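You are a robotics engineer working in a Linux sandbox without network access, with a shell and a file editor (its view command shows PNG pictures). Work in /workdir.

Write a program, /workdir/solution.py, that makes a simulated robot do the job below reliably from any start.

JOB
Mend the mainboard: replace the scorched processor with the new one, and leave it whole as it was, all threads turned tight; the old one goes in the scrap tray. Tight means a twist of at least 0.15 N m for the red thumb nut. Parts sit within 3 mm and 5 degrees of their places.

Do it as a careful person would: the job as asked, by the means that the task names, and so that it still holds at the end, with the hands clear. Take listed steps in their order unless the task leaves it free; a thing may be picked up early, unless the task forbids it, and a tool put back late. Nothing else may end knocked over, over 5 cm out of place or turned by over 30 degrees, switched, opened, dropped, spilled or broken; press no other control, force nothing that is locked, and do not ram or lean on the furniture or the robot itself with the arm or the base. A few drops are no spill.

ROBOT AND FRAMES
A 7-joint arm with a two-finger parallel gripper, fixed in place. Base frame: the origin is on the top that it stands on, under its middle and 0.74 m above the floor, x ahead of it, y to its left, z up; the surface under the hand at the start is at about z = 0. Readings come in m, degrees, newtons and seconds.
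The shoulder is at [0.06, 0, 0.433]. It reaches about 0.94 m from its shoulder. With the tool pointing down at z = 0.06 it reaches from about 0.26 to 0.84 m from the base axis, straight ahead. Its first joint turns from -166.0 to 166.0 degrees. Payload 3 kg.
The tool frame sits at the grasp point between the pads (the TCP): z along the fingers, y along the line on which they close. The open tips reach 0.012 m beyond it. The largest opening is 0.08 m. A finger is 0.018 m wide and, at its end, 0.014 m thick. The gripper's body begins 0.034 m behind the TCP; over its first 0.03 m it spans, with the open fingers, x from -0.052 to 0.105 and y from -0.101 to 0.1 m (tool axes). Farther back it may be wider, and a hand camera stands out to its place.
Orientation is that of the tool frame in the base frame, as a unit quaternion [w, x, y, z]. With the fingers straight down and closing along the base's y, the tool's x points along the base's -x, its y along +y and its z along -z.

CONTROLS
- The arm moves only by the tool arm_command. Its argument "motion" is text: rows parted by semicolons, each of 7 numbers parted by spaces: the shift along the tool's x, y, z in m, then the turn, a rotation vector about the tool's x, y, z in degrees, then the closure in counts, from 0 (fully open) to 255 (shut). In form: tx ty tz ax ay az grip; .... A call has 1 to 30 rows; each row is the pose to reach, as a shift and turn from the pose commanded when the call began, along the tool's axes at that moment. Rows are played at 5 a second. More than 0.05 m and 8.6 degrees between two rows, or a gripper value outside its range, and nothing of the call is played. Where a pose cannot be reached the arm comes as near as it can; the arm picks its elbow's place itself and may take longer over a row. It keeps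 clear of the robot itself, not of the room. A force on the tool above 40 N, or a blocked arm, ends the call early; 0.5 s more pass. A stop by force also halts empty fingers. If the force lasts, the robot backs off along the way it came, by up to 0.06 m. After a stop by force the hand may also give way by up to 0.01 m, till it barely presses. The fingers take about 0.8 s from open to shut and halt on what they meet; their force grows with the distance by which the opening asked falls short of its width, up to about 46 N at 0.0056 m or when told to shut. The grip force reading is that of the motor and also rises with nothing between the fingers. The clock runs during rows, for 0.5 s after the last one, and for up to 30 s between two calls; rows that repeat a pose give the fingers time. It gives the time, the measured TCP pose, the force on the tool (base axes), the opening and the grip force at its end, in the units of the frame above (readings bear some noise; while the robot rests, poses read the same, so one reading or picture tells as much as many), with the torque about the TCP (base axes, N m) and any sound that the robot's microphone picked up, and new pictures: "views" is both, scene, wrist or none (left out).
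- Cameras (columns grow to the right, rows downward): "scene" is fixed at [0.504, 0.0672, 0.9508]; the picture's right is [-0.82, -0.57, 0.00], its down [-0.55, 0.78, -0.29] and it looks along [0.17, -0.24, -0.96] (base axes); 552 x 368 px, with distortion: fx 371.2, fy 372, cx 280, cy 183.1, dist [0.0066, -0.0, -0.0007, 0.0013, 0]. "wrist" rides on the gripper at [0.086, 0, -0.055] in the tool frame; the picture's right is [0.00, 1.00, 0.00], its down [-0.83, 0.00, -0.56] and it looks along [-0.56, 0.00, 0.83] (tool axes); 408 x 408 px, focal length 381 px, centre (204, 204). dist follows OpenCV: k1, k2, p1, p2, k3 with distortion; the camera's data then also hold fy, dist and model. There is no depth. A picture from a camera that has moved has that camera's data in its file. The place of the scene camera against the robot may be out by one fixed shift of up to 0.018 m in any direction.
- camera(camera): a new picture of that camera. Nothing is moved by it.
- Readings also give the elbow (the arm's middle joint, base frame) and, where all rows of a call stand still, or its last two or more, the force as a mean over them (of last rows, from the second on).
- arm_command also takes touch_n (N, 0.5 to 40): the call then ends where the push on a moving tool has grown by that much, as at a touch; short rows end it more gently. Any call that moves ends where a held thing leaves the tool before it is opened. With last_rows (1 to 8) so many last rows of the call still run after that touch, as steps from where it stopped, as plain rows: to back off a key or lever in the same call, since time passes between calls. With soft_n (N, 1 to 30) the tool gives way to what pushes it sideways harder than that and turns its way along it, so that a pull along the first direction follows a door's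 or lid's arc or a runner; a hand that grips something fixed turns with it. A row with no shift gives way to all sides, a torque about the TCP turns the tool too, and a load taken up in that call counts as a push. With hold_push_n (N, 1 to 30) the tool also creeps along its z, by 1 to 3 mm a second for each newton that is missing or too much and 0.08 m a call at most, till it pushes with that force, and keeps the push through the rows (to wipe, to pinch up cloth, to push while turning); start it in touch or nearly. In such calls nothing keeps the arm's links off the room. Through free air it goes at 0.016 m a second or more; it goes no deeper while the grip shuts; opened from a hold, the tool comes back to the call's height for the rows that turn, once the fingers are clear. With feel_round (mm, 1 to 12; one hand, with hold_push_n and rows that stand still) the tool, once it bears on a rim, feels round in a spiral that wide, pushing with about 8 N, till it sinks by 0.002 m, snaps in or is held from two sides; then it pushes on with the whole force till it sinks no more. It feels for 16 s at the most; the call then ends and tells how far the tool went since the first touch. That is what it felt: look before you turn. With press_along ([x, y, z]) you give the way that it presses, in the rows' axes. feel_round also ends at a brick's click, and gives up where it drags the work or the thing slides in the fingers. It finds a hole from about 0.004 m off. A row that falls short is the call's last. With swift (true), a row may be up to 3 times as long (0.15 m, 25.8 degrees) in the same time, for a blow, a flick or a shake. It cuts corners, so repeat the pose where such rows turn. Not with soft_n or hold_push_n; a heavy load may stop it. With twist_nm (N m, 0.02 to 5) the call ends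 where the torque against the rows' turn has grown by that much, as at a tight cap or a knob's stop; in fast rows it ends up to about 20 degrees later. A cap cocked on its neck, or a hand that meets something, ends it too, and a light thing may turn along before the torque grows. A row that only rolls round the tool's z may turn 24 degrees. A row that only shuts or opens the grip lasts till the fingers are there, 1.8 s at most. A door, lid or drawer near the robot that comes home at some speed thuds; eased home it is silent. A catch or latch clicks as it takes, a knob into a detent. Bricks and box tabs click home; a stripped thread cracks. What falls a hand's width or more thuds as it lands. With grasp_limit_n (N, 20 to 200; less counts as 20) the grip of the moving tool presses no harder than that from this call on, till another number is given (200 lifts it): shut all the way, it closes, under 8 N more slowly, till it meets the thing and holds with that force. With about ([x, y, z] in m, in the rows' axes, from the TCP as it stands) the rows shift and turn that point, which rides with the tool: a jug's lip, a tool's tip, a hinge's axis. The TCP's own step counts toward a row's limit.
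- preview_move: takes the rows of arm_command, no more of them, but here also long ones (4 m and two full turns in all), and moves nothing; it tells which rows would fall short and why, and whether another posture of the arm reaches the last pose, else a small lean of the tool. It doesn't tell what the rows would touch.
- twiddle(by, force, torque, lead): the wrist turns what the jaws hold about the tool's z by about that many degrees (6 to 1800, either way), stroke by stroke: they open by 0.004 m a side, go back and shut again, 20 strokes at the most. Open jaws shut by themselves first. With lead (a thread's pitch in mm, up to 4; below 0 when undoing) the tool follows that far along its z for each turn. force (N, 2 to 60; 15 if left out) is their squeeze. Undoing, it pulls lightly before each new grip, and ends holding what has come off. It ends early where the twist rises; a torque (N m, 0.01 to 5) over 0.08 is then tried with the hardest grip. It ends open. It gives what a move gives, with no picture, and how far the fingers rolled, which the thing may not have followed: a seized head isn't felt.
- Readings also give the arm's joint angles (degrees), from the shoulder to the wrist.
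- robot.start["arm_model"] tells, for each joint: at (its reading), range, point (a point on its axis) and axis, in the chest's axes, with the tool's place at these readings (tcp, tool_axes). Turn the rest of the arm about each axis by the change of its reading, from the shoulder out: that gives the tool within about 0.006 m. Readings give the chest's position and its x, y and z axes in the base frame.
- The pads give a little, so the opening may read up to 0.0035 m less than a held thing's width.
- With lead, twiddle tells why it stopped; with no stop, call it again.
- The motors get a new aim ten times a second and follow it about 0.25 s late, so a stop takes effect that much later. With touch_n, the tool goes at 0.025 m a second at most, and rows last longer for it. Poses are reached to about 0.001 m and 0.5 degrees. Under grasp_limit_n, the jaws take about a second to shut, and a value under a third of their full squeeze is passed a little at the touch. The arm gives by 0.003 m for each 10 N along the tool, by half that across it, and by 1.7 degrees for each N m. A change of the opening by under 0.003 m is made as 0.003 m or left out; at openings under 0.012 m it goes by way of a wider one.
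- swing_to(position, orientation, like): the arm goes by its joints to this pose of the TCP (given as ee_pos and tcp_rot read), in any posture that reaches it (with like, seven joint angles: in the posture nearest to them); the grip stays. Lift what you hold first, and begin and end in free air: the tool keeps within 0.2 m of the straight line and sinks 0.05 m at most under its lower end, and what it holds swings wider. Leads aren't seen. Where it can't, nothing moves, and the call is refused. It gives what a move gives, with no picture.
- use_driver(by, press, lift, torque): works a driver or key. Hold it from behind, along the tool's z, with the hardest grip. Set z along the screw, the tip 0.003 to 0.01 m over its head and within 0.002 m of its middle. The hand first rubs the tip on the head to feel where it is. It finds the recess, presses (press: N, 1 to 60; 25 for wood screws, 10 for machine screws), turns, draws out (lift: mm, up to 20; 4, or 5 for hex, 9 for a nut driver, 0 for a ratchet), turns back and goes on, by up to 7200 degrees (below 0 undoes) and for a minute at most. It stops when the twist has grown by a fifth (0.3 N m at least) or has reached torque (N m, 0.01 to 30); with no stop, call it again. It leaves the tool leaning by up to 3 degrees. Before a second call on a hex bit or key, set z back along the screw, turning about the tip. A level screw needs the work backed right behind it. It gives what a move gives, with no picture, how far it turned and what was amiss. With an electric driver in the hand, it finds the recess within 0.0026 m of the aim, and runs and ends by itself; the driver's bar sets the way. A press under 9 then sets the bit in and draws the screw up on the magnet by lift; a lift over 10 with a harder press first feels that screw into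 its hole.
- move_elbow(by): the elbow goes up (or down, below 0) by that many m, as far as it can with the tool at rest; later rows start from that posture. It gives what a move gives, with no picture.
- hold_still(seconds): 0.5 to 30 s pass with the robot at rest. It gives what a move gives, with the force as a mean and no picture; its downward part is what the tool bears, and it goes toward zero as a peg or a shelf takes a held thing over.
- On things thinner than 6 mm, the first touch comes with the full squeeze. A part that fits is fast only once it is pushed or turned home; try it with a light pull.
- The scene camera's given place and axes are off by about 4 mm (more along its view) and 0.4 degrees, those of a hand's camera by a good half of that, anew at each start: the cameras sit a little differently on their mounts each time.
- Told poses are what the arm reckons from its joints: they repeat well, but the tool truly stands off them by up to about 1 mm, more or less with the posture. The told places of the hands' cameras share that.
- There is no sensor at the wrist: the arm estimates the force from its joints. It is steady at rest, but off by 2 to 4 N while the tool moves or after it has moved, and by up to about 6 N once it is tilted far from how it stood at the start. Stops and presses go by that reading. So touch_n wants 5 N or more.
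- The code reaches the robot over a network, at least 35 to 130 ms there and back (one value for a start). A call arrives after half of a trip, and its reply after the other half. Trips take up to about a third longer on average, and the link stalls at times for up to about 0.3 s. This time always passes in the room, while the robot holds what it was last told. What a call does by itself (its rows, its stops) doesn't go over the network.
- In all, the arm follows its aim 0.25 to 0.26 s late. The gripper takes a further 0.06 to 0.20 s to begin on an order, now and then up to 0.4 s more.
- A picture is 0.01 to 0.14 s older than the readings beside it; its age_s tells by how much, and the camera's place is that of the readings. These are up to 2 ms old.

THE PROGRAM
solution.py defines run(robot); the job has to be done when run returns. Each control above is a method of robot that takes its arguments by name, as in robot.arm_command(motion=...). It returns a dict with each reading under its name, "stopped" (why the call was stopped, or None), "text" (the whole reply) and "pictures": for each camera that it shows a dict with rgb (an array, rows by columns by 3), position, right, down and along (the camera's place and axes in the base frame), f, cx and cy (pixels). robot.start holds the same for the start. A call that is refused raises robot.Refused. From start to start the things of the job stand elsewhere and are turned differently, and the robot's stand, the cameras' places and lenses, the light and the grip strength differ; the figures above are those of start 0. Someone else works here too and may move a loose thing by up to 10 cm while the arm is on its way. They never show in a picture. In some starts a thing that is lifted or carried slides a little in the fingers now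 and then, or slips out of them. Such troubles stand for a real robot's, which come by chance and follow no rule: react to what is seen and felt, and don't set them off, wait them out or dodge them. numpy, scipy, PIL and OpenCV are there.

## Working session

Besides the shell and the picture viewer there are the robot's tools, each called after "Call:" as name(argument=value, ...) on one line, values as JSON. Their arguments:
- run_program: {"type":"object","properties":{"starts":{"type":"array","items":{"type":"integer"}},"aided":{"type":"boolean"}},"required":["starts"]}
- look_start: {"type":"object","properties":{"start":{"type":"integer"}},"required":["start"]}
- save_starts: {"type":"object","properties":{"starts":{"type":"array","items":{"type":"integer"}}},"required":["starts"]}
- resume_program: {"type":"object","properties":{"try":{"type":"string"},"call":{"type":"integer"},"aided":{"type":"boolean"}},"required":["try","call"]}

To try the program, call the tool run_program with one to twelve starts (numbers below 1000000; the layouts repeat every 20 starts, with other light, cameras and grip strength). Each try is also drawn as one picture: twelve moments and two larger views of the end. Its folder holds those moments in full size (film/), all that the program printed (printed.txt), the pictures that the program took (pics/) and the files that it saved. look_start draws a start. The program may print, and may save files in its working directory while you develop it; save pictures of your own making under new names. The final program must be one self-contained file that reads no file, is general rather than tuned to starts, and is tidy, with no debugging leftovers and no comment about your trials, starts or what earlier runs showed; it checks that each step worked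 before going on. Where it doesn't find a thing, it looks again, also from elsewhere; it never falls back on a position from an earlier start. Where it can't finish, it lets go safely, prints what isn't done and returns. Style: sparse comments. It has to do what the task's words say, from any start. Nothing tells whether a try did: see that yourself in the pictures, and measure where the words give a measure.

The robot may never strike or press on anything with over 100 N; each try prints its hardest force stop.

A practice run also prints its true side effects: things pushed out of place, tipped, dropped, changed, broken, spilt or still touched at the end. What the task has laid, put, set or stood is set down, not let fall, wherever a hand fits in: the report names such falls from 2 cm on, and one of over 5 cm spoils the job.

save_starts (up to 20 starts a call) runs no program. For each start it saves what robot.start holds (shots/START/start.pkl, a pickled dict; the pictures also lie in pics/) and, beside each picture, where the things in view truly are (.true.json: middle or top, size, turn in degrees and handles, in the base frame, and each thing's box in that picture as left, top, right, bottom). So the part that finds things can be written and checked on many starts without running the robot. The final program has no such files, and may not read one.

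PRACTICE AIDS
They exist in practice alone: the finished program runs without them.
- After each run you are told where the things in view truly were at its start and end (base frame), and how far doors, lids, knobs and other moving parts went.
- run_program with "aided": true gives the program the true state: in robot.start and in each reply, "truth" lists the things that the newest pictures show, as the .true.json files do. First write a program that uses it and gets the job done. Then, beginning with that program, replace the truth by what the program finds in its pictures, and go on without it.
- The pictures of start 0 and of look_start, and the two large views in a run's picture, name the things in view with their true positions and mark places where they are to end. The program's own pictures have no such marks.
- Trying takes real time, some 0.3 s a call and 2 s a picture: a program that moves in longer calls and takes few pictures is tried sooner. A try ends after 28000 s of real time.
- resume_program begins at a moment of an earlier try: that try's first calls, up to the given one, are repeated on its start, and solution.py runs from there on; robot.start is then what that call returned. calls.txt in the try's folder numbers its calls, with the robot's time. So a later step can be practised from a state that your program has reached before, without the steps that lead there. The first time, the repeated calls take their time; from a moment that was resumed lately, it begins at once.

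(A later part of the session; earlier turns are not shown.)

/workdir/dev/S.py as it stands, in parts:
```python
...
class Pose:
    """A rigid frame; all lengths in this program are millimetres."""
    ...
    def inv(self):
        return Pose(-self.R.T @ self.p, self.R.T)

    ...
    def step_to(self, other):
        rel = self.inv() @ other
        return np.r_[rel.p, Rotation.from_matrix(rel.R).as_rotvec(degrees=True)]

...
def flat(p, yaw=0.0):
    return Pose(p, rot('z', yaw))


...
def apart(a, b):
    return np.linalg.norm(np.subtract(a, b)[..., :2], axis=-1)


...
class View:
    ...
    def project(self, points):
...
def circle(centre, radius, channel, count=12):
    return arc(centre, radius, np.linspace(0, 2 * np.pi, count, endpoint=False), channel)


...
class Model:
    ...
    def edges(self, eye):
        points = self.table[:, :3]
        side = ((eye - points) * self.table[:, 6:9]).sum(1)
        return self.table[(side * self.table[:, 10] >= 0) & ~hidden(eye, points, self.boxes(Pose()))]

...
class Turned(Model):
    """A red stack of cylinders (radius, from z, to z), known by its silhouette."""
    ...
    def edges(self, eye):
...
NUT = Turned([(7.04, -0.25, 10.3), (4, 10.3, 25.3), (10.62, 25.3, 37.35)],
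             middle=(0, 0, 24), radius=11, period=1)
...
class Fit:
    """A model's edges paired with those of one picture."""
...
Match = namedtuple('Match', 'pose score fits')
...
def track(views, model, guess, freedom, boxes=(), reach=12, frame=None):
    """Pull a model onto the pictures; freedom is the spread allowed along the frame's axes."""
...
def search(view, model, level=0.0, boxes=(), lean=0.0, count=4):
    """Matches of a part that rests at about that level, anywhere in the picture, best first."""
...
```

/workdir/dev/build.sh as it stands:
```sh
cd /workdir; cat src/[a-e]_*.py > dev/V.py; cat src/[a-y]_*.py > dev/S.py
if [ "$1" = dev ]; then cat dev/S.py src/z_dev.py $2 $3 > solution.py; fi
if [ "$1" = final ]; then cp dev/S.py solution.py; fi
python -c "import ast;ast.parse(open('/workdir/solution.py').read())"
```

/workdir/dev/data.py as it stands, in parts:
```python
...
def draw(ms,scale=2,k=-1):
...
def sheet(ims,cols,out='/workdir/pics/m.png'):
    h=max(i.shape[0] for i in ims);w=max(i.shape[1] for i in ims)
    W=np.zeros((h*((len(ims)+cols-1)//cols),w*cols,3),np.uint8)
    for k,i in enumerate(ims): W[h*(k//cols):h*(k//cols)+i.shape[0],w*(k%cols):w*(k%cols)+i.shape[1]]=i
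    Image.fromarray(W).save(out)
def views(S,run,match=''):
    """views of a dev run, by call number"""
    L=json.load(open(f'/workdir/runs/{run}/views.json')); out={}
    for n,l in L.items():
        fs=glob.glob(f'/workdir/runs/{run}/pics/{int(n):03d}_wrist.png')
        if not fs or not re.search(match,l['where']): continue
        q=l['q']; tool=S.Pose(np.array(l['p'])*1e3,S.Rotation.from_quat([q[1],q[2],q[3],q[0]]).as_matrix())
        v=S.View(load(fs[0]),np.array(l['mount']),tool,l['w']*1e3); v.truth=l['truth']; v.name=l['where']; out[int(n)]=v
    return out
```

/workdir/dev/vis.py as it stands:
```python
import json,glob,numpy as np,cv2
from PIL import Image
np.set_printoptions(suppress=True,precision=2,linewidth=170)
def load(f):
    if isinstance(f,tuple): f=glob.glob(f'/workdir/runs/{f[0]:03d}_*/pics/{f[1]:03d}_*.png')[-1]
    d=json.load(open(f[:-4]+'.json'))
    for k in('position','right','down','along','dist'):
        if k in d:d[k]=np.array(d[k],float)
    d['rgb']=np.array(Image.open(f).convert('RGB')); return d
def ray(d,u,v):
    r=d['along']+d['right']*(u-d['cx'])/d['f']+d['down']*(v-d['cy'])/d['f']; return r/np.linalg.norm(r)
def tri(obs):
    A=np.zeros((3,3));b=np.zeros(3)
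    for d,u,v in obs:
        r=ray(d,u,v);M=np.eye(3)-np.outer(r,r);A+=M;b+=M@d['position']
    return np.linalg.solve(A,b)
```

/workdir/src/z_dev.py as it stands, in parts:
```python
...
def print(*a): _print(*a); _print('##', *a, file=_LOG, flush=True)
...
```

```bash
cd /workdir; cut -c1-200 runs/011_start3/log.txt | grep -v "settle>go\|travel>go\|>jaws" | sed 's/ q3,7 [-0-9,]*//; s/now lies on the row.*//' | awk '/STEP 5/{f=1} f' | sed -n 10,200p
```

```text
180 t590 fit_new>pick>take>rise>go  [ 624.5 -135.2   39.2] y-90.1 tl0.2 F[0.1, 0.5, -1.6] Tz0.16 w36.5/19.4 
183 PIC wrist fit_new>insert>over_board>view
      T processor [ 530. -303.   59.] 180.0 0 [0.056, 0.061]
      fit watch_board BOARD 0.95/133 [ 529.34 -303.38   -0.1 ] y0.01 tl0.0 d [-0.    0.    0.    0.    0.    0.01]
      fit watch_load CHIP 0.96/131 [ 529.26 -303.39   56.26] y0.14 tl0.3 d [-0.05 -0.9  -0.01  0.08 -0.34  0.05]
      fit watch_load CHIP 0.95/131 [ 529.26 -303.55   56.19] y0.08 tl0.7 d [-0.17 -0.88  0.06  0.22 -0.62  0.12]
188 t600 fit_new>insert>lower>go {'touch_n': 5} [ 530.4 -303.1   30.8] y-90.2 tl0.4 F[-0.4, 0.8, 0.5] Tz0.18 w36.5/19.4 stopped in row 9: TOUCH 
190 t602 fit_new>insert>release>rise>go  [ 530.4 -303.    65.9] y-90.2 tl0.5 F[-1.8, 0.9, -1.1] Tz0.16 w46.7/0.0 
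192 PIC wrist fit_new>confirm_seated>over_board>view
      T processor [ 530. -302.   24.] 180.0 0 [0.022, 0.027]
      fit watch_board BOARD 0.93/326 [ 529.29 -303.29   -0.1 ] y-0.00 tl0.0 d [-0.05  0.1  -0.    0.   -0.   -0.02]
      fit confirm_seated CHIP 0.94/192 [ 529.59 -303.27   21.04] y0.00 tl0.8 d [ 0.29  0.02 -0.56 -0.76  0.09  0.01]
## Done: seat the new processor
==== STEP 6 at call 192
195 PIC wrist fit_cooler>pick>locate>view
      fit locate COOLER 0.80/225 [ 665.78 -393.85   -0.1 ] y-74.29 tl0.0 d [ 0.7   0.73 -0.    0.   -0.    0.48]
200 t612 fit_cooler>pick>close_on>lower>go {'touch_n': 7} [ 665.7 -393.8   33.8] y-74.2 tl0.1 F[-0.1, -0.4, 0.6] Tz0.2 w63.5/0.0 
201 t615 fit_cooler>pick>close_on>lower>go {'touch_n': 5} [ 665.6 -393.7   21.1] y-74.2 tl0.1 F[0.1, 0.9, 0.4] Tz0.23 w63.5/0.1 
202 t616 fit_cooler>pick>take>grasp {'grasp_limit_n': 35} [ 665.6 -393.6   21. ] y-74.6 tl0.1 F[-0.3, 1.3, 0.2] Tz0.17 w51.9/32.6 
203 t618 fit_cooler>pick>take>rise>go  [ 665.6 -393.7   36.2] y-74.6 tl0.1 F[0.1, 2.0, -1.7] Tz0.23 w51.9/32.9 
206 PIC wrist fit_cooler>insert>over_board>view
      T finned cooler [ 529. -304.   80.] 180.0 0 [0.067, 0.094]
      fit watch_board BOARD 0.97/200 [ 529.36 -303.34   -0.1 ] y-0.03 tl0.0 d [ 0.07 -0.06 -0.    0.   -0.   -0.03]
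      fit watch_load COOLER 0.78/158 [ 528.39 -304.31   66.59] y0.12 tl0.1 d [ 0.98 -0.24  0.21 -0.1  -0.14  0.46]
      fit watch_load COOLER 0.83/158 [ 527.8  -304.34   66.89] y0.04 tl0.2 d [ 1.52 -0.31 -0.09 -0.22 -0.02  0.53]
215 t634 fit_cooler>insert>lower>go {'touch_n': 5} [ 529.7 -303.4   47.6] y-0.0 tl0.3 F[-0.3, -0.8, 0.3] Tz0.4 w51.9/32.6 stopped in row 18: TOUCH 
217 t636 fit_cooler>insert>release>rise>go  [ 529.7 -303.3   82.5] y0.1 tl0.3 F[-0.2, 0.0, -1.2] Tz0.2 w63.8/0.0 
219 PIC wrist fit_cooler>confirm_seated>over_board>view
      fit watch_board BOARD 0.88/229 [ 529.37 -303.39   -0.1 ] y0.02 tl0.0 d [ 0.01 -0.04  0.    0.   -0.    0.06]
      fit confirm_seated COOLER 0.93/236 [ 529.13 -303.44   26.98] y-0.18 tl0.1 d [-0.24 -0.05  0.38  0.11 -0.05 -0.2 ]
## Done: put the cooler back
==== STEP 7 at call 219
222 PIC wrist fit_nut>pick>locate>view
      fit locate NUT 0.95/98 [ 524.53 -427.44   -0.1 ] y-90.21 tl0.0 d [ 1.53  0.62  0.    0.   -0.   -0.02]
225 t647 fit_nut>pick>close_on>lower>go {'touch_n': 7} [ 524.3 -427.6   47.2] y-90.2 tl0.2 F[-1.8, 0.7, -0.9] Tz0.21 w36.2/0.1 
226 t650 fit_nut>pick>close_on>lower>go {'touch_n': 5} [ 524.3 -427.5   35. ] y-90.2 tl0.2 F[0.5, -0.2, -2.8] Tz0.3 w36.2/0.0 
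227 t652 fit_nut>pick>take>grasp {'grasp_limit_n': 30} [ 524.3 -427.4   35. ] y-90.2 tl0.2 F[0.9, -0.2, -2.7] Tz0.29 w21.2/24.1 
228 t654 fit_nut>pick>take>rise>go  [ 524.8 -427.4   50.5] y-90.2 tl0.2 F[-0.4, -1.0, -2.1] Tz0.33 w21.2/24.8 
231 PIC wrist fit_nut>insert>over_board>view
      T red thumb nut [ 479. -304.   88.] 45.0 0 [0.069, 0.107]
      fit watch_board BOARD 0.95/216 [ 529.58 -302.99   -0.1 ] y0.10 tl0.0 d [ 0.21  0.4   0.    0.   -0.    0.08]
      fit watch_load NUT 0.53/78 [ 478.53 -304.09   69.27] y-0.16 tl0.2 d [ 1.03 -0.06 -0.06 -0.02  0.06 -0.  ]
      fit watch_load NUT 0.80/76 [ 477.57 -304.23   70.33] y-0.16 tl0.5 d [ 2.38 -0.27 -1.12 -0.11 -0.57 -0.  ]
240 t668 fit_nut>insert>lower>go {'touch_n': 5} [ 481.1 -302.9   72.6] y0.3 tl0.7 F[-3.5, -0.1, 0.1] Tz0.33 w21.2/24.6 stopped in row 6: TOUCH 
241 t669 fit_nut>insert>lower>go {'touch_n': 5} [ 481.2 -302.6   71.4] y0.3 tl0.6 F[-0.9, 0.0, 1.4] Tz0.29 w21.2/23.8 stopped in row 5: TOUCH 
242 t670 fit_nut>insert>lower>go {'touch_n': 5} [ 481.2 -302.6   71.4] y0.3 tl0.6 F[-1.0, -0.4, 1.0] Tz0.28 w21.2/24.8 stopped in row 4: TOUCH 
243 t672 fit_nut>insert>rise>go  [ 481.6 -302.5   83.1] y0.3 tl0.6 F[-1.0, 0.2, -2.8] Tz0.25 w21.2/24.5 
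246 PIC wrist fit_nut>insert>over_board>view
      T red thumb nut [ 481. -304.   87.] 45.0 1 [0.067, 0.106]
      fit watch_board BOARD 0.95/214 [ 529.39 -303.22   -0.1 ] y-0.00 tl0.0 d [-0.19 -0.23 -0.    0.   -0.   -0.1 ]
      fit watch_load NUT 0.80/76 [ 478.59 -304.31   68.8 ] y0.19 tl0.3 d [ 0.22 -0.09  0.07 -0.03 -0.03 -0.  ]
      fit watch_load NUT 0.81/76 [ 478.69 -304.3    68.75] y0.19 tl0.1 d [ 0.25 -0.11  0.11 -0.1  -0.24 -0.  ]
249 t678 fit_nut>insert>lower>go {'touch_n': 5} [ 481.3 -302.9   71.3] y0.3 tl0.9 F[-0.4, 0.0, 0.1] Tz0.19 w21.2/24.2 stopped in row 8: TOUCH 
250 t680 fit_nut>insert>lower>go {'touch_n': 5} [ 481.3 -302.9   71.3] y0.3 tl1.1 F[-0.4, -0.2, 0.3] Tz0.2 w21.2/24.6 stopped in row 2: TOUCH 
252 t682 fit_nut>insert>release>rise>go  [ 481.5 -303.1  106. ] y0.3 tl1.1 F[-0.3, 0.3, -2.6] Tz0.28 w36.2/0.2 
254 PIC wrist fit_nut>engage>over_board>view
      T processor [ 531. -302.   24.] 180.0 0 [0.022, 0.027]
      T red thumb nut [ 480. -303.   55.] 45.0 0 [0.036, 0.074]
      fit watch_board BOARD 0.96/253 [ 529.9  -303.25   -0.1 ] y0.11 tl0.0 d [ 0.5  -0.03 -0.   -0.   -0.    0.11]
      fit engage NUT 0.75/99 [ 479.71 -303.38   36.67] y0.22 tl0.0 d [-0.18 -0.04  0.77  0.   -0.   -0.  ]
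256 t686 fit_nut>engage>close_on>lower>go {'touch_n': 7} [ 479.8 -303.2   82.2] y-2.3 tl0.2 F[-1.1, -1.2, -1.0] Tz0.17 w36.2/0.1 
257 t689 fit_nut>engage>close_on>lower>go {'touch_n': 5} [ 479.5 -303.    70.4] y-2.3 tl0.1 F[0.1, 0.2, 0.7] Tz0.23 w36.2/0.0 
264 t762 fit_nut>twiddle {'by': 1800, 'lead': 0.7, 'force': 20, 'torque': 0.08} [ 480.1 -302.6   68.2] y-62.7 tl0.1 F[-0.6, -1.4, -0.9] Tz0.38 w34.2/0.1 fingers rolled: 660.0 | strokes: 10
268 PIC wrist fit_nut>engage>over_board>view
      T red thumb nut [ 480. -302.   54.] 105.0 0 [0.035, 0.073]
      fit watch_board BOARD 0.97/257 [ 529.62 -302.99   -0.1 ] y-0.02 tl0.0 d [-0.27  0.26 -0.    0.   -0.   -0.12]
      fit engage NUT 0.73/98 [ 479.45 -302.94   35.08] y-0.02 tl0.0 d [-0.17  0.04 -1.58  0.   -0.   -0.  ]
272 t771 fit_nut>engage>close_on>lower>go {'touch_n': 7} [ 479.4 -302.8   81.3] y-2.2 tl0.4 F[-1.5, 1.3, 0.6] Tz0.5 w37.4/0.0 
273 t775 fit_nut>engage>close_on>lower>go {'touch_n': 5} [ 479.1 -302.9   67.7] y-2.2 tl0.4 F[-0.8, -1.2, 1.5] Tz0.57 w37.4/0.0 
277 t839 fit_nut>twiddle {'by': 1800, 'lead': 0.7, 'force': 20, 'torque': 0.08} [ 479.9 -302.9   65.8] y176.6 tl0.9 F[0.8, -0.1, 0.8] Tz0.05 w34.2/0.0 fingers rolled: 1080.0 | strokes: 7
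282 PIC wrist fit_nut>engage>over_board>view
      T finned cooler [ 529. -303.   40.] -180.0 0 [0.027, 0.054]
      T red thumb nut [ 480. -303.   51.] 105.0 0 [0.032, 0.07]
      fit watch_board BOARD 0.97/254 [ 529.26 -303.19   -0.1 ] y0.05 tl0.0 d [-0.36 -0.2  -0.   -0.   -0.    0.06]
      fit engage NUT 0.78/98 [ 479.1  -303.25   32.68] y0.05 tl0.0 d [-0.16 -0.01 -2.4  -0.   -0.   -0.  ]
285 t850 fit_nut>engage>close_on>lower>go {'touch_n': 7} [ 479.2 -303.1   81.4] y-2.4 tl0.3 F[0.3, 1.6, -0.7] Tz0.13 w37.1/0.0 
286 t854 fit_nut>engage>close_on>lower>go {'touch_n': 5} [ 479.5 -303.6   67.7] y-2.4 tl0.3 F[0.8, -1.0, 0.1] Tz0.39 w37.1/0.0 
292 t917 fit_nut>twiddle {'by': 1800, 'lead': 0.7, 'force': 20, 'torque': 0.08} [ 479.5 -302.9   66.5] y-97.5 tl0.6 F[1.1, -1.5, 0.6] Tz0.54 w33.3/0.1 fingers rolled: 852.0 | strokes: 7 | 
## Done: screw on the first nut
==== STEP 8 at call 292
297 PIC wrist fit_nut>pick>locate>view
      T processor [ 530. -302.   24.] -180.0 0 [0.021, 0.027]
      T finned cooler [ 528. -303.   40.] -179.0 2 [0.025, 0.055]
      T red thumb nut [ 480. -303.   50.] -50.0 0 [0.031, 0.069]
      fit locate NUT 0.00/101 [ 538.44 -180.57   -0.1 ] y89.84 tl0.0 d [ 0. -0. -0.  0.  0.  0.]
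299 PIC wrist fit_nut>pick>locate>whereabouts>wide_views>gaze>view
      fit search NUT 0.83/104 [ 498.61 -322.32    0.07] y-0.00 tl0.0 d [ 0.74  0.03  0.07 -0.    0.   -0.  ]
      fit search NUT 0.69/104 [ 592.73 -195.26   -0.07] y0.10 tl0.0 d [ 1.48 -0.45 -0.07 -0.   -0.    0.1 ]
301 PIC wrist fit_nut>pick>locate>view
      fit locate NUT 0.01/89 [ 497.48 -324.54    0.07] y-0.00 tl0.0 d [-1.13 -2.22 -0.    0.   -0.    0.  ]
303 PIC wrist fit_nut>pick>locate>view
      fit locate NUT 0.90/100 [ 589.64 -195.11   -0.07] y-0.03 tl0.0 d [-3.09  0.16 -0.   -0.   -0.   -0.13]
306 t939 fit_nut>pick>close_on>lower>go {'touch_n': 7} [ 589.5 -195.4   47.8] y-0.3 tl0.2 F[1.0, 0.3, 0.0] Tz0.27 w36.2/0.0 
307 t942 fit_nut>pick>close_on>lower>go {'touch_n': 5} [ 589.8 -195.9   34.9] y-0.3 tl0.2 F[2.7, 2.7, -1.5] Tz0.22 w36.2/0.1 
308 t945 fit_nut>pick>take>grasp {'grasp_limit_n': 30} [ 589.8 -195.9   34.9] y-0.3 tl0.2 F[2.4, 2.3, -1.4] Tz0.21 w21.2/24.4 
309 t947 fit_nut>pick>take>rise>go  [ 589.3 -195.4   50. ] y-0.3 tl0.2 F[-1.8, 0.7, -1.3] Tz0.15 w21.2/24.3 
312 PIC wrist fit_nut>insert>over_board>view
      T red thumb nut [ 580. -303.   81.] 99.0 1 [0.062, 0.1]
      fit watch_board BOARD 0.97/195 [ 529.06 -303.17   -0.1 ] y-0.04 tl0.0 d [-0.2   0.03  0.    0.   -0.   -0.09]
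      fit watch_load NUT 0.30/78 [ 579.25 -303.68   69.1 ] y0.32 tl0.3 d [ 0.68 -1.02  0.02  0.04  0.02 -0.  ]
      fit watch_load NUT 0.26/75 [ 575.7  -303.51   72.4 ] y0.35 tl6.2 d [ 0.24 -0.76 -3.05  0.19  6.54 -0.01]
314 t952 fit_nut>insert>lower>go {'touch_n': 5} [ 579.2 -303.2   77.8] y0.3 tl0.2 F[-0.8, 1.3, 2.7] Tz0.17 w20.9/23.4 stopped in row 4: TOUCH 
315 t954 fit_nut>insert>lower>go {'touch_n': 5} [ 579.2 -303.2   77.8] y0.3 tl0.2 F[-0.7, 1.1, 2.7] Tz0.16 w20.9/23.6 stopped in row 3: TOUCH 
316 t955 fit_nut>insert>rise>go  [ 579.6 -303.4   89.6] y0.3 tl0.2 F[-0.3, -1.2, 1.3] Tz0.16 w20.9/23.7 
319 PIC wrist fit_nut>insert>over_board>view
      T red thumb nut [ 580. -303.   81.] 99.0 0 [0.062, 0.1]
      T red thumb nut [ 479. -303.   50.] -50.0 0 [0.031, 0.069]
      fit watch_board BOARD 0.97/194 [ 529.04 -303.23   -0.1 ] y-0.04 tl0.0 d [-0.02 -0.06 -0.   -0.    0.    0.  ]
      fit watch_load NUT 0.31/76 [ 578.28 -303.53   68.29] y0.66 tl0.0 d [ 0.74 -0.2   0.03 -0.02  0.02 -0.  ]
      fit watch_load NUT 0.64/76 [ 577.84 -303.54   64.  ] y0.66 tl0.8 d [ 0.7  -0.17  4.34  0.08  0.81 -0.  ]
321 t960 fit_nut>insert>lower>go {'touch_n': 5} [ 579.1 -302.9   78.2] y-0.2 tl0.6 F[-0.2, 1.7, 0.7] Tz0.04 w20.9/23.6 stopped in row 6: TOUCH 
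322 t961 fit_nut>insert>lower>go {'touch_n': 5} [ 579.1 -302.9   78.2] y-0.2 tl0.6 F[0.0, 1.3, 0.6] Tz0.05 w20.9/24.6 stopped in row 3: TOUCH 
323 t963 fit_nut>insert>rise>go  [ 579.8 -303.5   90.4] y-0.2 tl0.6 F[-1.2, 1.1, -0.6] Tz0.26 w20.9/23.6 
326 PIC wrist fit_nut>insert>over_board>view
      T red thumb nut [ 581. -303.   86.] 99.0 0 [0.066, 0.105]
      fit watch_board BOARD 0.97/194 [ 529.25 -303.37   -0.1 ] y-0.06 tl0.0 d [ 0.21 -0.14  0.    0.   -0.   -0.02]
      fit watch_load NUT 0.65/76 [ 579.03 -303.31   69.18] y0.55 tl0.2 d [ 0.66 -0.34  0.    0.01  0.03 -0.  ]
      fit watch_load NUT 0.87/74 [ 580.71 -303.31   67.17] y0.54 tl1.0 d [-0.21 -0.34  2.01  0.03 -1.12 -0.  ]
330 t970 fit_nut>insert>lower>go {'touch_n': 5} [ 579.6 -303.1   78. ] y0.3 tl0.6 F[-1.3, -0.8, 0.6] Tz0.19 w20.9/23.8 stopped in row 9: TOUCH 
331 t972 fit_nut>insert>lower>go {'touch_n': 5} [ 579.6 -303.1   78. ] y0.3 tl0.6 F[-1.1, -0.7, 0.7] Tz0.19 w20.9/24.1 stopped in row 4: TOUCH 
333 t974 fit_nut>insert>release>rise>go  [ 580.1 -302.7  113. ] y0.3 tl0.6 F[-0.6, 0.7, -2.1] Tz0.29 w36.0/0.0 
335 PIC wrist fit_nut>engage>over_board>view
      T finned cooler [ 529. -303.   40.] -179.0 2 [0.025, 0.055]
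      T red thumb nut [ 580. -303.   55.] 99.0 0 [0.036, 0.074]
      fit watch_board BOARD 0.98/210 [ 529.5  -303.42   -0.1 ] y-0.10 tl0.0 d [ 0.25 -0.05  0.    0.   -0.   -0.03]
      fit engage NUT 0.69/98 [ 579.66 -303.41   35.99] y0.36 tl0.1 d [ 0.15  0.09  0.09 -0.    0.    0.  ]
337 t978 fit_nut>engage>close_on>lower>go {'touch_n': 7} [ 579.6 -303.7   82.8] y2.4 tl0.3 F[-0.9, 0.3, 1.5] Tz0.19 w36.0/0.0 
338 t981 fit_nut>engage>close_on>lower>go {'touch_n': 5} [ 579.6 -304.    68.8] y2.4 tl0.3 F[-0.2, -1.0, 0.3] Tz0.21 w36.0/0.1 
345 t1048 fit_nut>twiddle {'by': 1800, 'lead': 0.7, 'force': 20, 'torque': 0.08} [ 580.  -302.8   68. ] y-168.0 tl0.6 F[-0.8, 1.6, -0.5] Tz0.33 w34.2/0.1 fingers rolled: 1070.0 | strokes:
349 PIC wrist fit_nut>engage>over_board>view
      T red thumb nut [ 580. -303.   53.] 109.0 0 [0.034, 0.072]
      fit watch_board BOARD 0.98/209 [ 529.54 -303.13   -0.1 ] y-0.19 tl0.1 d [ 0.03  0.29 -0.   -0.    0.   -0.09]
      fit engage NUT 0.73/98 [ 579.7  -303.26   33.54] y-0.19 tl0.1 d [ 0.16  0.04 -2.45 -0.    0.    0.  ]
351 t1059 fit_nut>engage>close_on>lower>go {'touch_n': 7} [ 579.5 -303.    80.3] y1.8 tl0.4 F[0.5, -0.7, 1.4] Tz0.38 w37.4/0.1 
352 t1062 fit_nut>engage>close_on>lower>go {'touch_n': 5} [ 579.2 -303.4   67.8] y1.8 tl0.4 F[-0.7, -0.5, -0.3] Tz0.36 w37.4/0.0 
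356 t1130 fit_nut>twiddle {'by': 1800, 'lead': 0.7, 'force': 20, 'torque': 0.08} [ 580.3 -303.2   66.3] y-4.6 tl0.5 F[0.2, -0.9, -1.2] Tz0.2 w34.2/0.0 fingers rolled: 547.0 | strokes: 10 |
## Done: screw on the second nut
==== STEP 9 at call 356
360 PIC wrist tighten>engage>over_board>view
      T processor [ 531. -303.   24.] 180.0 0 [0.021, 0.027]
      T finned cooler [ 529. -304.   40.] 180.0 1 [0.025, 0.055]
      T red thumb nut [ 580. -303.   52.] -78.0 0 [0.033, 0.071]
      fit watch_board BOARD 0.97/254 [ 529.93 -303.51   -0.1 ] y-0.21 tl0.1 d [ 0.39 -0.38 -0.    0.   -0.   -0.02]
      fit engage NUT 0.80/98 [ 479.86 -303.28   30.74] y-0.21 tl0.2 d [-0.07  0.05 -1.95  0.   -0.   -0.  ]
363 t1138 tighten>engage>close_on>lower>go {'touch_n': 7} [ 479.4 -302.6   81. ] y-2.5 tl0.5 F[0.2, 0.3, 1.2] Tz0.41 w37.1/0.0 
364 t1141 tighten>engage>close_on>lower>go {'touch_n': 5} [ 479.8 -303.2   68.2] y-2.5 tl0.4 F[0.8, -1.5, 1.2] Tz0.27 w37.1/0.1 
365 t1156 tighten>twiddle {'by': 720, 'lead': 0.7, 'force': 30, 'torque': 0.25} [ 479.9 -303.1   67.8] y20.3 tl0.7 F[0.0, -0.4, -0.2] Tz0.33 w34.2/0.0 fingers rolled: 27.0 | strokes: 2 | st
## Done: tighten the first nut
==== STEP 10 at call 365
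369 PIC wrist tighten>engage>over_board>view
      T red thumb nut [ 480. -303.   49.] -75.0 0 [0.03, 0.069]
      fit watch_board BOARD 0.97/208 [ 529.83 -303.53   -0.1 ] y-0.20 tl0.2 d [-0.1  -0.01 -0.    0.   -0.    0.01]
      fit engage NUT 0.81/98 [ 579.97 -303.55   32.31] y-0.20 tl0.4 d [ 0.13  0.14 -1.23  0.   -0.    0.  ]
372 t1163 tighten>engage>close_on>lower>go {'touch_n': 7} [ 579.9 -303.8   80.9] y2.1 tl0.1 F[-0.3, 1.1, 0.8] Tz0.36 w37.1/0.0 
373 t1167 tighten>engage>close_on>lower>go {'touch_n': 5} [ 579.6 -303.7   67.9] y2.1 tl0.1 F[-1.0, -1.1, 2.4] Tz0.37 w37.1/0.2 
374 t1193 tighten>twiddle {'by': 720, 'lead': 0.7, 'force': 30, 'torque': 0.25} [ 580.1 -303.8   67.1] y-18.5 tl0.3 F[-0.1, -0.6, -0.3] Tz0.29 w34.2/0.0 fingers rolled: 174.0 | strokes: 4 
## Done: tighten the second nut
375 t1194 withdraw>go  [ 579.4 -303.1  250.1] y-18.4 tl0.2 F[0.2, -1.2, -0.8] Tz0.19 w34.2/0.1 
```

```bash
cd /workdir; grep -h ">>\|twiddle" runs/012_start3/log.txt runs/012_start11/log.txt | cut -c1-330; grep -h "twiddle" runs/011_start3/log.txt | grep stopped | sed 's/.*fingers rolled/rolled/'; nproc; free -g
```

```text
   >> start hand -2.1 [('finne', [0.53, -0.303, 0.04], -180.0, 0), ('red t', [0.58, -0.303, 0.051], -180.0, 0), ('red t', [0.48, -0.303, 0.051], -180.0, 0)]
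   >> Tz 2 [0.07, 0.1, 0.15, 0.09, 0.16, 0.23, 0.26, 0.22]
   >> rolled hand -18.1 [('finne', [0.53, -0.303, 0.04], -180.0, 0), ('red t', [0.58, -0.303, 0.051], -180.0, 0), ('red t', [0.48, -0.303, 0.051], -180.0, 0)]
   >> Tz -2 [0.22, 0.21, 0.24, 0.2, 0.14, 0.24, 0.35, 0.23]
   >> rolled hand -2.3 [('finne', [0.53, -0.303, 0.04], -180.0, 0), ('red t', [0.58, -0.303, 0.051], -180.0, 0), ('red t', [0.48, -0.303, 0.051], -180.0, 0)]
   >> Tz 2 [0.41, 0.46, 0.4, 0.5, 0.51, 0.53, 0.41, 0.43, 0.41, 0.26]
   >> rolled hand -21.7 [('finne', [0.53, -0.303, 0.04], -180.0, 0), ('red t', [0.58, -0.303, 0.051], -180.0, 0), ('red t', [0.48, -0.303, 0.051], 180.0, 0)]
   >> Tz 2 [0.41, 0.46, 0.45, 0.61, 0.44, 0.49, 0.51, 0.52, 0.41, 0.44]
   >> rolled hand -41.5 [('finne', [0.53, -0.303, 0.04], -180.0, 0), ('red t', [0.58, -0.303, 0.051], -180.0, 0), ('red t', [0.48, -0.303, 0.051], 180.0, 0)]
   >> Tz -2 [0.08, 0.13, 0.11, 0.17, 0.1, 0.16, 0.22, 0.24, 0.26, 0.24]
   >> rolled hand -22.5 [('finne', [0.53, -0.304, 0.04], -180.0, 0), ('red t', [0.58, -0.303, 0.051], -180.0, 0), ('red t', [0.48, -0.303, 0.051], -161.0, 0)]
   >> Tz -2 [0.22, 0.21, 0.23, 0.26, 0.29, 0.27, 0.33, 0.44, 0.37, 0.36]
   >> rolled hand -2.2 [('finne', [0.53, -0.304, 0.04], -179.0, 0), ('red t', [0.58, -0.303, 0.051], -180.0, 0), ('red t', [0.48, -0.303, 0.051], -141.0, 0)]
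   >> Tz -4 [0.43, 0.41, 0.4, 0.38, 0.31, 0.32, 0.34, 0.33, 0.32, 0.32]
   >> rolled hand 37.9 [('finne', [0.53, -0.304, 0.04], -179.0, 0), ('red t', [0.58, -0.303, 0.051], -180.0, 0), ('red t', [0.48, -0.303, 0.051], -101.0, 0)]
   >> Tz 4 [0.18, 0.32, 0.35, 0.23, 0.18, 0.36, 0.39, 0.48, 0.4, 0.31]
   >> rolled hand -1.9 [('finne', [0.53, -0.304, 0.04], -179.0, 0), ('red t', [0.58, -0.303, 0.051], -180.0, 0), ('red t', [0.48, -0.303, 0.051], -141.0, 0)]
   >> Tz 2 [0.32, 0.26, 0.31, 0.26, 0.35, 0.37, 0.42, 0.37, 0.41, 0.31]
   >> rolled hand -22.0 [('finne', [0.53, -0.303, 0.04], -180.0, 0), ('red t', [0.58, -0.303, 0.051], -180.0, 0), ('red t', [0.48, -0.303, 0.051], -161.0, 0)]
   >> Tz 2 [0.26, 0.17, 0.33, 0.24, 0.23, 0.23, 0.19, 0.28, 0.23, 0.3]
   >> rolled hand -41.8 [('finne', [0.53, -0.303, 0.04], 180.0, 0), ('red t', [0.58, -0.303, 0.051], -180.0, 0), ('red t', [0.48, -0.303, 0.051], -179.0, 0)]
   >> open hand -42.3 [('finne', [0.53, -0.303, 0.04], 180.0, 0), ('red t', [0.58, -0.303, 0.051], -180.0, 0), ('red t', [0.48, -0.303, 0.051], -179.0, 0)]
   >> Tz -8 [0.02, 0.03, 0.22, 0.36, 0.34, 0.35, 0.15, 0.09]
   >> rolled hand 62.3 [('finne', [0.53, -0.303, 0.04], -180.0, 0), ('red t', [0.58, -0.303, 0.051], -180.0, 0), ('red t', [0.48, -0.304, 0.051], -116.0, 0)]
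160 t207 twiddle {'by': 360, 'lead': 0.7, 'force': 30, 'torque': 0.25} [ 480.2 -303.3   67. ] y-19.7 tl0.1 F[0.1, 0.9, -0.6] Tz0.26 w33.9/0.1 q3,7 -10,-35 fingers rolled: 184.0 | strokes: 5 | stopped: the twist at the wrist rose to the torque asked for
   >> tw 0.25 hand -19.7 [('finne', [0.53, -0.303, 0.04], 180.0, 0), ('red t', [0.579, -0.303, 0.051], 180.0, 0), ('red t', [0.479, -0.303, 0.051], -177.0, 0)]
   >> Tz -8 [0.09, 0.2, 0.29, 0.29, 0.27, 0.33, 0.29, 0.09]
   >> rolled hand 61.5 [('finne', [0.53, -0.303, 0.04], 180.0, 0), ('red t', [0.579, -0.303, 0.051], 180.0, 0), ('red t', [0.479, -0.303, 0.051], -113.0, 0)]
190 t272 twiddle {'by': 360, 'lead': 0.7, 'force': 30, 'torque': 0.25} [ 477.7 -302.3   68.4] y170.1 tl0.1 F[0.5, 2.2, 1.0] Tz0.38 w33.3/0.1 q3,7 -31,114 fingers rolled: 360.0 | strokes: 5
   >> tw 0.25 hand 170.1 [('finne', [0.53, -0.303, 0.04], 179.0, 0), ('red t', [0.579, -0.304, 0.051], 179.0, 0), ('red t', [0.479, -0.302, 0.051], 179.0, 0)]
200 t310 twiddle {'by': 360, 'lead': 0.7, 'force': 30, 'torque': 0.4} [ 478.5 -301.4   67.8] y176.6 tl0.4 F[-1.5, 1.8, -1.5] Tz0.39 w33.1/0.1 q3,7 -30,109 fingers rolled: 360.0 | strokes: 3
   >> tw 0.4 hand 176.6 [('finne', [0.529, -0.303, 0.04], 177.0, 0), ('red t', [0.578, -0.306, 0.051], 177.0, 0), ('red t', [0.478, -0.301, 0.051], 177.0, 0)]
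214 t348 twiddle {'by': 360, 'lead': 0.7, 'force': 30, 'torque': 0.8} [ 478.  -299.9   67.6] y176.6 tl0.2 F[-0.8, 0.2, -0.2] Tz0.26 w33.1/0.1 q3,7 -30,108 fingers rolled: 360.0 | strokes: 3
   >> tw 0.8 hand 176.6 [('finne', [0.528, -0.303, 0.04], 176.0, 0), ('red t', [0.577, -0.307, 0.051], 176.0, 0), ('red t', [0.477, -0.3, 0.051], 176.0, 0)]
rolled: -380.0 | strokes: 3 | stopped: it has come off its thread and is still held
rolled: -370.0 | strokes: 3 | stopped: it has come off its thread and is still held
rolled: 852.0 | strokes: 7 | stopped: the twist at the wrist rose to the torque asked for
rolled: 547.0 | strokes: 10 | stopped: the twist at the wrist rose to the torque asked for
rolled: 27.0 | strokes: 2 | stopped: the twist at the wrist rose to the torque asked for
rolled: 174.0 | strokes: 4 | stopped: the twist at the wrist rose to the torque asked for
2
               total        used        free      shared  buff/cache   available
Mem:               3           0           3           0           0           3
Swap:              0           0           0
```

```bash
cd /workdir/dev; python - <<'E'
import re
s=open('data.py').read()
i=s.index('def views(')
s=s[:i]+'''def views(S,run,match=''):
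    """views of a dev run, by call number"""
    L=json.load(open(f'/workdir/runs/{run}/views.json')); out={}
    fs=[f for f in sorted(glob.glob(f'/workdir/runs/{run}/pics/*.png'),key=lambda f:int(f.split('/')[-1].split('_')[0])) if '/000_' not in f][-len(L):]
    for (n,l),f in zip(L.items(),fs):
        if not re.search(match,l['where']): continue
        q=l['q']; tool=S.Pose(np.array(l['p'])*1e3,S.Rotation.from_quat([q[1],q[2],q[3],q[0]]).as_matrix())
        v=S.View(load(f),np.array(l['mount']),tool,l['w']*1e3) if 'wrist' in f else S.View(load(f))
        v.truth=l['truth']; v.name=l['where']; v.file=f; out[int(n)]=v
    return out
'''
open('data.py','w').write(s)
E
sh build.sh; cat > t6.py <<'E'
import S
from S import *
from data import *
A=views(S,'011_start11');B=views(S,'011_start3')
def z(v,x0,y0,w,h,s=5): return cv2.resize((255*(v.rgb[y0:y0+h,x0:x0+w]/255)**.7).astype(np.uint8),None,fx=s,fy=s,interpolation=cv2.INTER_CUBIC)
v=A[211]; g=flat((581.4,-351.0,69.6))
m=Match(g,0,[Fit(v,NUT,g,4,[])]); im=draw([m],5)[5*235:5*405,5*150:5*260]
e=NUT.edges(g.inv()(v.eye.p)); im2=z(v,150,235,110,170)
for p in (v.project(g(e[:,:3]))+.5-[150,235])*5-.5: cv2.circle(im2,(int(p[0]),int(p[1])),2,(0,255,0),-1)
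sheet([im2,z(B[231],150,235,110,170),z(B[312],150,235,110,170)],3)
E
python t6.py
```

```text
(no output)
```

View /workdir/pics/m.png

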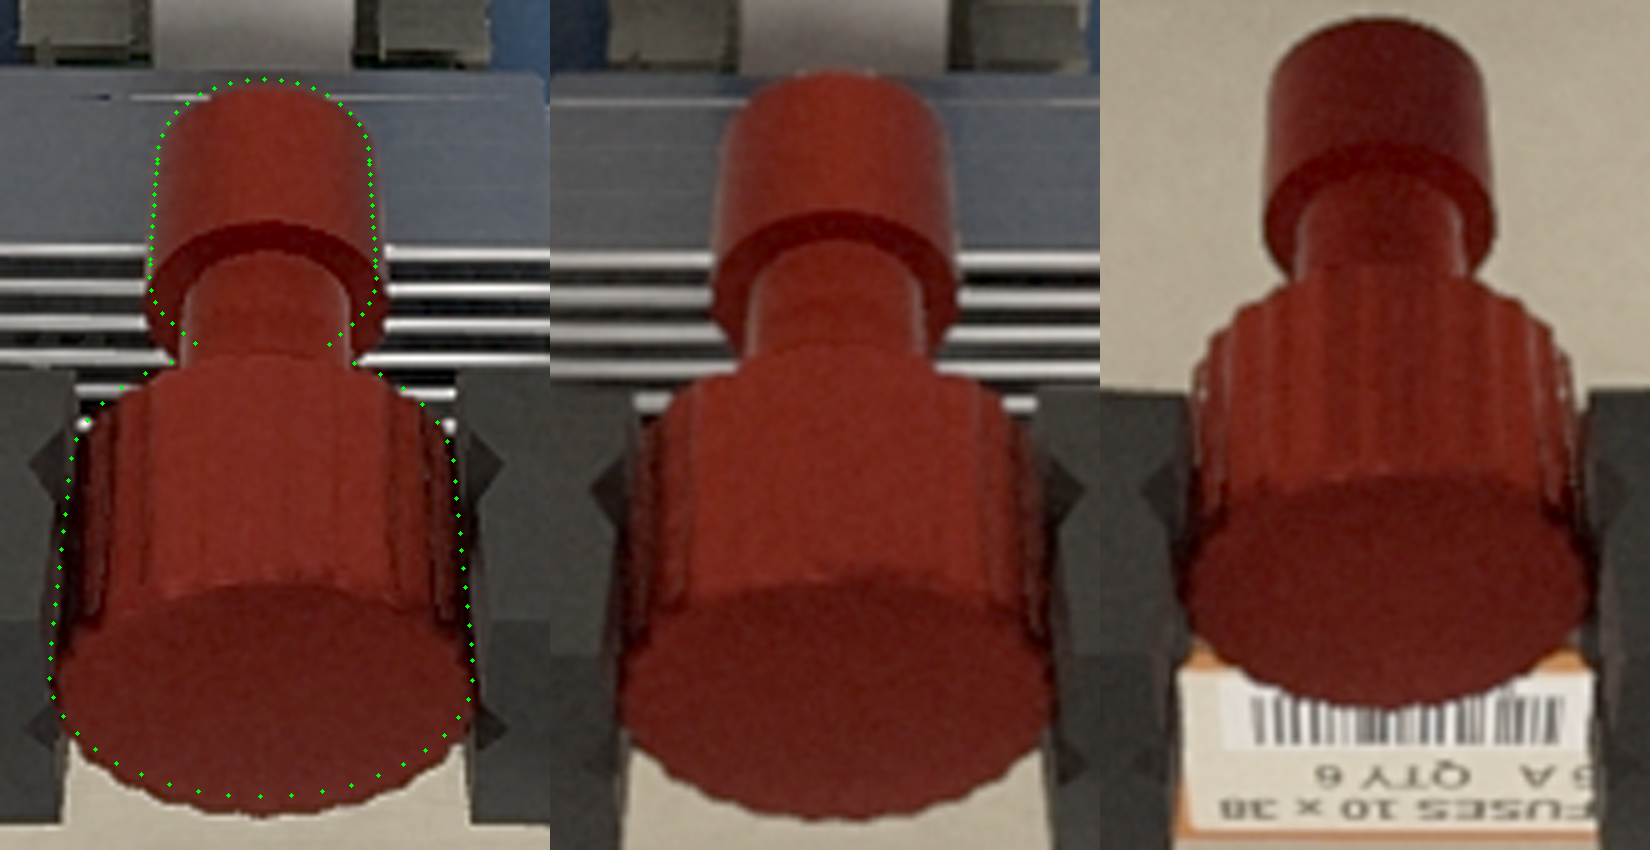

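```bash
cd /workdir/dev; cat > t7.py <<'E'
import S
from S import *
from data import *
from scipy.optimize import least_squares
items=[]
for run in ('011_start11','011_start3'):
    V=views(S,run)
    for n,v in V.items():
        if v.tool is None: continue
        for t in v.truth:
            if t['name']=='red thumb nut' and 'centre' in t:
                c=np.array(t['centre'])*1e3; z=(c[2]-19+t['foot_top_z'][0]*1e3+t['foot_top_z'][1]*1e3-38)/3
                if apart(c,v.tool.p)<6 and v.tool.p[2]-z<100:
                    held=v.tool.p[2]-z<50
                    items.append((run[-2:],n,v,flat([c[0],c[1],z],v.tool.yaw),held))
def mk(d): return Turned([(d[0],d[1],d[2]),(d[3],d[2],d[4]),(d[5],d[4],d[6])],middle=(0,0,24),radius=11,period=1)
for d in ([7.04,-.25,10.3,4,25.3,10.62,37.35],[7,0,10,4.5,26,10.8,38],[7.1,0,11,4.5,26,10.75,38]):
    M=mk(d); print(d)
    for run,n,v,g,held in items:
        if held:
            m=track([v],M,g,(4,4,4,0,0,0),reach=8); print(run,n,f'{m.score:.2f}',g.step_to(m.pose)[:3], (v.tool.inv()@m.pose).p)
    r=np.array([np.r_[m.score,g.step_to(m.pose)[:3]] for run,n,v,g,held in items if not held for m in [track([v],M,g,(4,4,0,0,0,0),reach=8)]]); print(r.mean(0),r.std(0))
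E
python t7.py
```

```text
[7.04, -0.25, 10.3, 4, 25.3, 10.62, 37.35]
11 55 0.78 [-1.73  0.33  1.1 ] [ 1.96  0.2  32.33]
11 105 0.78 [-2.35  0.1   1.6 ] [ 2.25 -0.45 31.19]
11 211 0.81 [-0.55  0.17  1.  ] [ 0.34  0.47 33.2 ]
11 218 0.78 [-0.97  0.25  1.33] [ 0.33  0.55 33.05]
11 228 0.80 [-0.87  0.1   1.17] [ 0.8   0.27 33.17]
11 243 0.81 [-0.38 -0.12  0.71] [ 0.61 -0.01 33.5 ]
11 252 0.80 [-0.73  0.57  0.87] [ 1.03  0.27 33.66]
11 266 0.80 [-1.59  0.09  0.91] [ 1.38  0.19 33.38]
11 278 0.80 [-1.09  1.07  1.  ] [ 1.13  0.37 33.37]
11 289 0.80 [-0.75  0.14  1.24] [ 1.75  0.06 33.12]
11 298 0.80 [-0.83  0.89  0.91] [ 1.46  0.4  33.62]
11 309 0.80 [-1.1   0.19  0.62] [ 1.32  0.43 33.7 ]
11 316 0.79 [-0.51  0.59  1.22] [ 1.41  0.17 33.27]
11 326 0.81 [-1.52  0.34  1.53] [ 1.47  0.11 32.71]
11 333 0.80 [-0.66  0.84  0.68] [ 1.66  0.15 33.44]
11 341 0.80 [-1.03  0.96  0.8 ] [ 1.46  0.67 33.46]
11 354 0.83 [-0.9   0.52  1.47] [ 1.4   0.13 33.36]
11 363 0.81 [-0.68  0.21  1.16] [ 2.03  0.63 33.72]
11 375 0.79 [-1.06  0.77  1.1 ] [ 1.86  0.36 33.31]
11 387 0.81 [-1.11  0.67  0.93] [ 2.09  0.18 33.26]
11 397 0.81 [-1.1   0.82  0.78] [ 1.88  0.35 32.97]
11 400 0.73 [-0.    0.53  0.46] [ 1.61  0.04 33.38]
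11 403 0.78 [-0.64  0.56  0.92] [ 1.98  0.27 33.22]
11 405 0.60 [-3.21  0.24  3.92] [ 4.57  0.3  30.4 ]
11 419 0.81 [-0.87  0.38  1.03] [ 1.95  0.07 33.04]
t3 61 0.80 [-0.67 -0.84  1.24] [ 0.41 -1.2  37.76]
t3 112 0.67 [-1.3  -0.12  1.08] [ 1.54  0.45 32.62]
t3 231 0.80 [-1.61 -0.24  1.31] [ 2.07 -0.21 34.  ]
t3 246 0.81 [-2.29 -0.28  1.08] [ 1.97 -0.25 34.1 ]
t3 312 0.76 [-0.3  -0.75  0.88] [ 0.36 -1.13 41.22]
t3 319 0.75 [-0.32 -0.51 -0.41] [-0.57 -0.2  41.71]
t3 326 0.83 [-0.22 -0.29  0.21] [ 0.24 -0.56 41.62]
[ 0.77 -0.44 -0.05 -0.  ] [0.08 0.45 0.51 0.  ]
[7, 0, 10, 4.5, 26, 10.8, 38]
11 55 0.76 [-1.09  0.36 -0.01] [ 1.33  0.23 33.44]
11 105 0.77 [-1.62  0.07  0.46] [ 1.52 -0.49 32.33]
11 211 0.82 [ 0.21  0.19 -0.18] [-0.41  0.48 34.38]
11 218 0.76 [-0.15  0.15  0.09] [-0.5   0.43 34.27]
11 228 0.78 [-0.11  0.02 -0.02] [ 0.02  0.18 34.36]
11 243 0.81 [ 0.32 -0.13 -0.45] [-0.11 -0.02 34.66]
11 252 0.84 [ 0.03  0.65 -0.35] [ 0.25  0.36 34.86]
11 266 0.80 [-0.83  0.03 -0.29] [ 0.61  0.12 34.57]
11 278 0.80 [-0.36  1.15 -0.19] [ 0.37  0.46 34.54]
11 289 0.82 [0.02 0.09 0.03] [ 0.97  0.   34.32]
11 298 0.83 [-0.11  0.85 -0.26] [ 0.73  0.35 34.77]
11 309 0.83 [-0.61  0.21 -0.44] [ 0.83  0.44 34.75]
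11 316 0.82 [0.03 0.55 0.16] [ 0.86  0.13 34.32]
11 326 0.83 [-0.78  0.39  0.34] [ 0.71  0.16 33.88]
11 333 0.83 [-0.23  0.81 -0.33] [ 1.23  0.12 34.44]
11 341 0.81 [-0.52  0.96 -0.24] [ 0.94  0.66 34.49]
11 354 0.84 [-0.19  0.53  0.3 ] [ 0.67  0.13 34.52]
11 363 0.85 [ 0.05  0.22 -0.05] [ 1.28  0.64 34.92]
11 375 0.83 [-0.37  0.78 -0.06] [ 1.16  0.37 34.45]
11 387 0.75 [-0.3   0.59 -0.34] [ 1.25  0.09 34.51]
11 397 0.70 [-0.37  0.91 -0.41] [ 1.13  0.43 34.15]
11 400 0.75 [ 0.61  0.6  -0.69] [ 0.98  0.1  34.52]
11 403 0.75 [-0.01  0.54 -0.19] [ 1.35  0.25 34.33]
11 405 0.63 [-3.63  0.25  4.1 ] [ 4.98  0.31 30.23]
11 419 0.80 [-0.17  0.35 -0.16] [ 1.21  0.02 34.21]
t3 61 0.79 [-0.06 -0.81  0.16] [-0.2  -1.18 38.84]
t3 112 0.69 [-0.63 -0.09 -0.03] [ 0.87  0.48 33.73]
t3 231 0.82 [-0.9  -0.22  0.17] [ 1.36 -0.18 35.14]
t3 246 0.70 [-1.55 -0.39 -0.1 ] [ 1.21 -0.35 35.26]
t3 312 0.79 [ 0.21 -0.73 -0.22] [-0.14 -1.11 42.32]
t3 319 0.80 [ 0.14 -0.5  -1.45] [-1.02 -0.19 42.75]
t3 326 0.85 [ 0.12 -0.28 -0.77] [-0.1  -0.55 42.6 ]
[ 0.68 -0.77  0.04 -0.  ] [0.13 0.43 0.55 0.  ]
[7.1, 0, 11, 4.5, 26, 10.75, 38]
11 55 0.72 [-0.79  0.34 -0.13] [ 1.03  0.2  33.56]
11 105 0.75 [-1.44  0.11  0.39] [ 1.33 -0.45 32.4 ]
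11 211 0.81 [ 0.29  0.17 -0.19] [-0.5   0.47 34.39]
11 218 0.83 [-0.13  0.24  0.11] [-0.53  0.53 34.25]
11 228 0.83 [-0.11  0.11  0.  ] [ 0.02  0.28 34.34]
11 243 0.82 [ 0.36 -0.14 -0.45] [-0.15 -0.03 34.65]
11 252 0.83 [ 0.09  0.57 -0.36] [ 0.18  0.28 34.87]
11 266 0.83 [-0.76  0.07 -0.31] [ 0.54  0.16 34.58]
11 278 0.83 [-0.4   1.07 -0.15] [ 0.42  0.37 34.5 ]
11 289 0.81 [0.11 0.11 0.01] [ 0.88  0.02 34.34]
11 298 0.81 [ 0.04  0.89 -0.32] [ 0.58  0.39 34.83]
11 309 0.81 [-0.27  0.19 -0.59] [ 0.49  0.43 34.9 ]
11 316 0.81 [ 0.36  0.58 -0.01] [ 0.54  0.16 34.49]
11 326 0.84 [-0.69  0.37  0.31] [ 0.61  0.14 33.91]
11 333 0.80 [ 0.2   0.84 -0.54] [ 0.79  0.14 34.65]
11 341 0.79 [-0.16  0.95 -0.43] [ 0.58  0.65 34.68]
11 354 0.81 [-0.1   0.51  0.27] [ 0.58  0.11 34.55]
11 363 0.83 [ 0.13  0.18 -0.05] [ 1.19  0.59 34.92]
11 375 0.81 [-0.29  0.77 -0.08] [ 1.07  0.35 34.48]
11 387 0.81 [-0.28  0.65 -0.31] [ 1.23  0.15 34.48]
11 397 0.81 [-0.26  0.83 -0.44] [ 1.02  0.35 34.18]
11 400 0.74 [ 0.72  0.53 -0.7 ] [ 0.87  0.03 34.52]
11 403 0.73 [ 0.23  0.56 -0.29] [ 1.11  0.26 34.44]
11 405 0.70 [-2.92  0.26  3.46] [ 4.26  0.32 30.86]
11 419 0.81 [-0.14  0.37 -0.15] [ 1.18  0.05 34.2 ]
t3 61 0.79 [ 0.23 -0.82  0.01] [-0.49 -1.18 38.99]
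t3 112 0.68 [-0.38 -0.11 -0.14] [ 0.63  0.45 33.84]
t3 231 0.84 [-0.96 -0.24  0.22] [ 1.42 -0.2  35.08]
t3 246 0.81 [-1.48 -0.32 -0.11] [ 1.15 -0.28 35.28]
t3 312 0.77 [ 0.5  -0.76 -0.33] [-0.43 -1.14 42.43]
t3 319 0.76 [ 0.61 -0.51 -1.69] [-1.49 -0.2  42.98]
t3 326 0.79 [ 0.64 -0.28 -1.03] [-0.61 -0.56 42.87]
[ 0.68 -0.67  0.   -0.  ] [0.13 0.42 0.55 0.  ]
```

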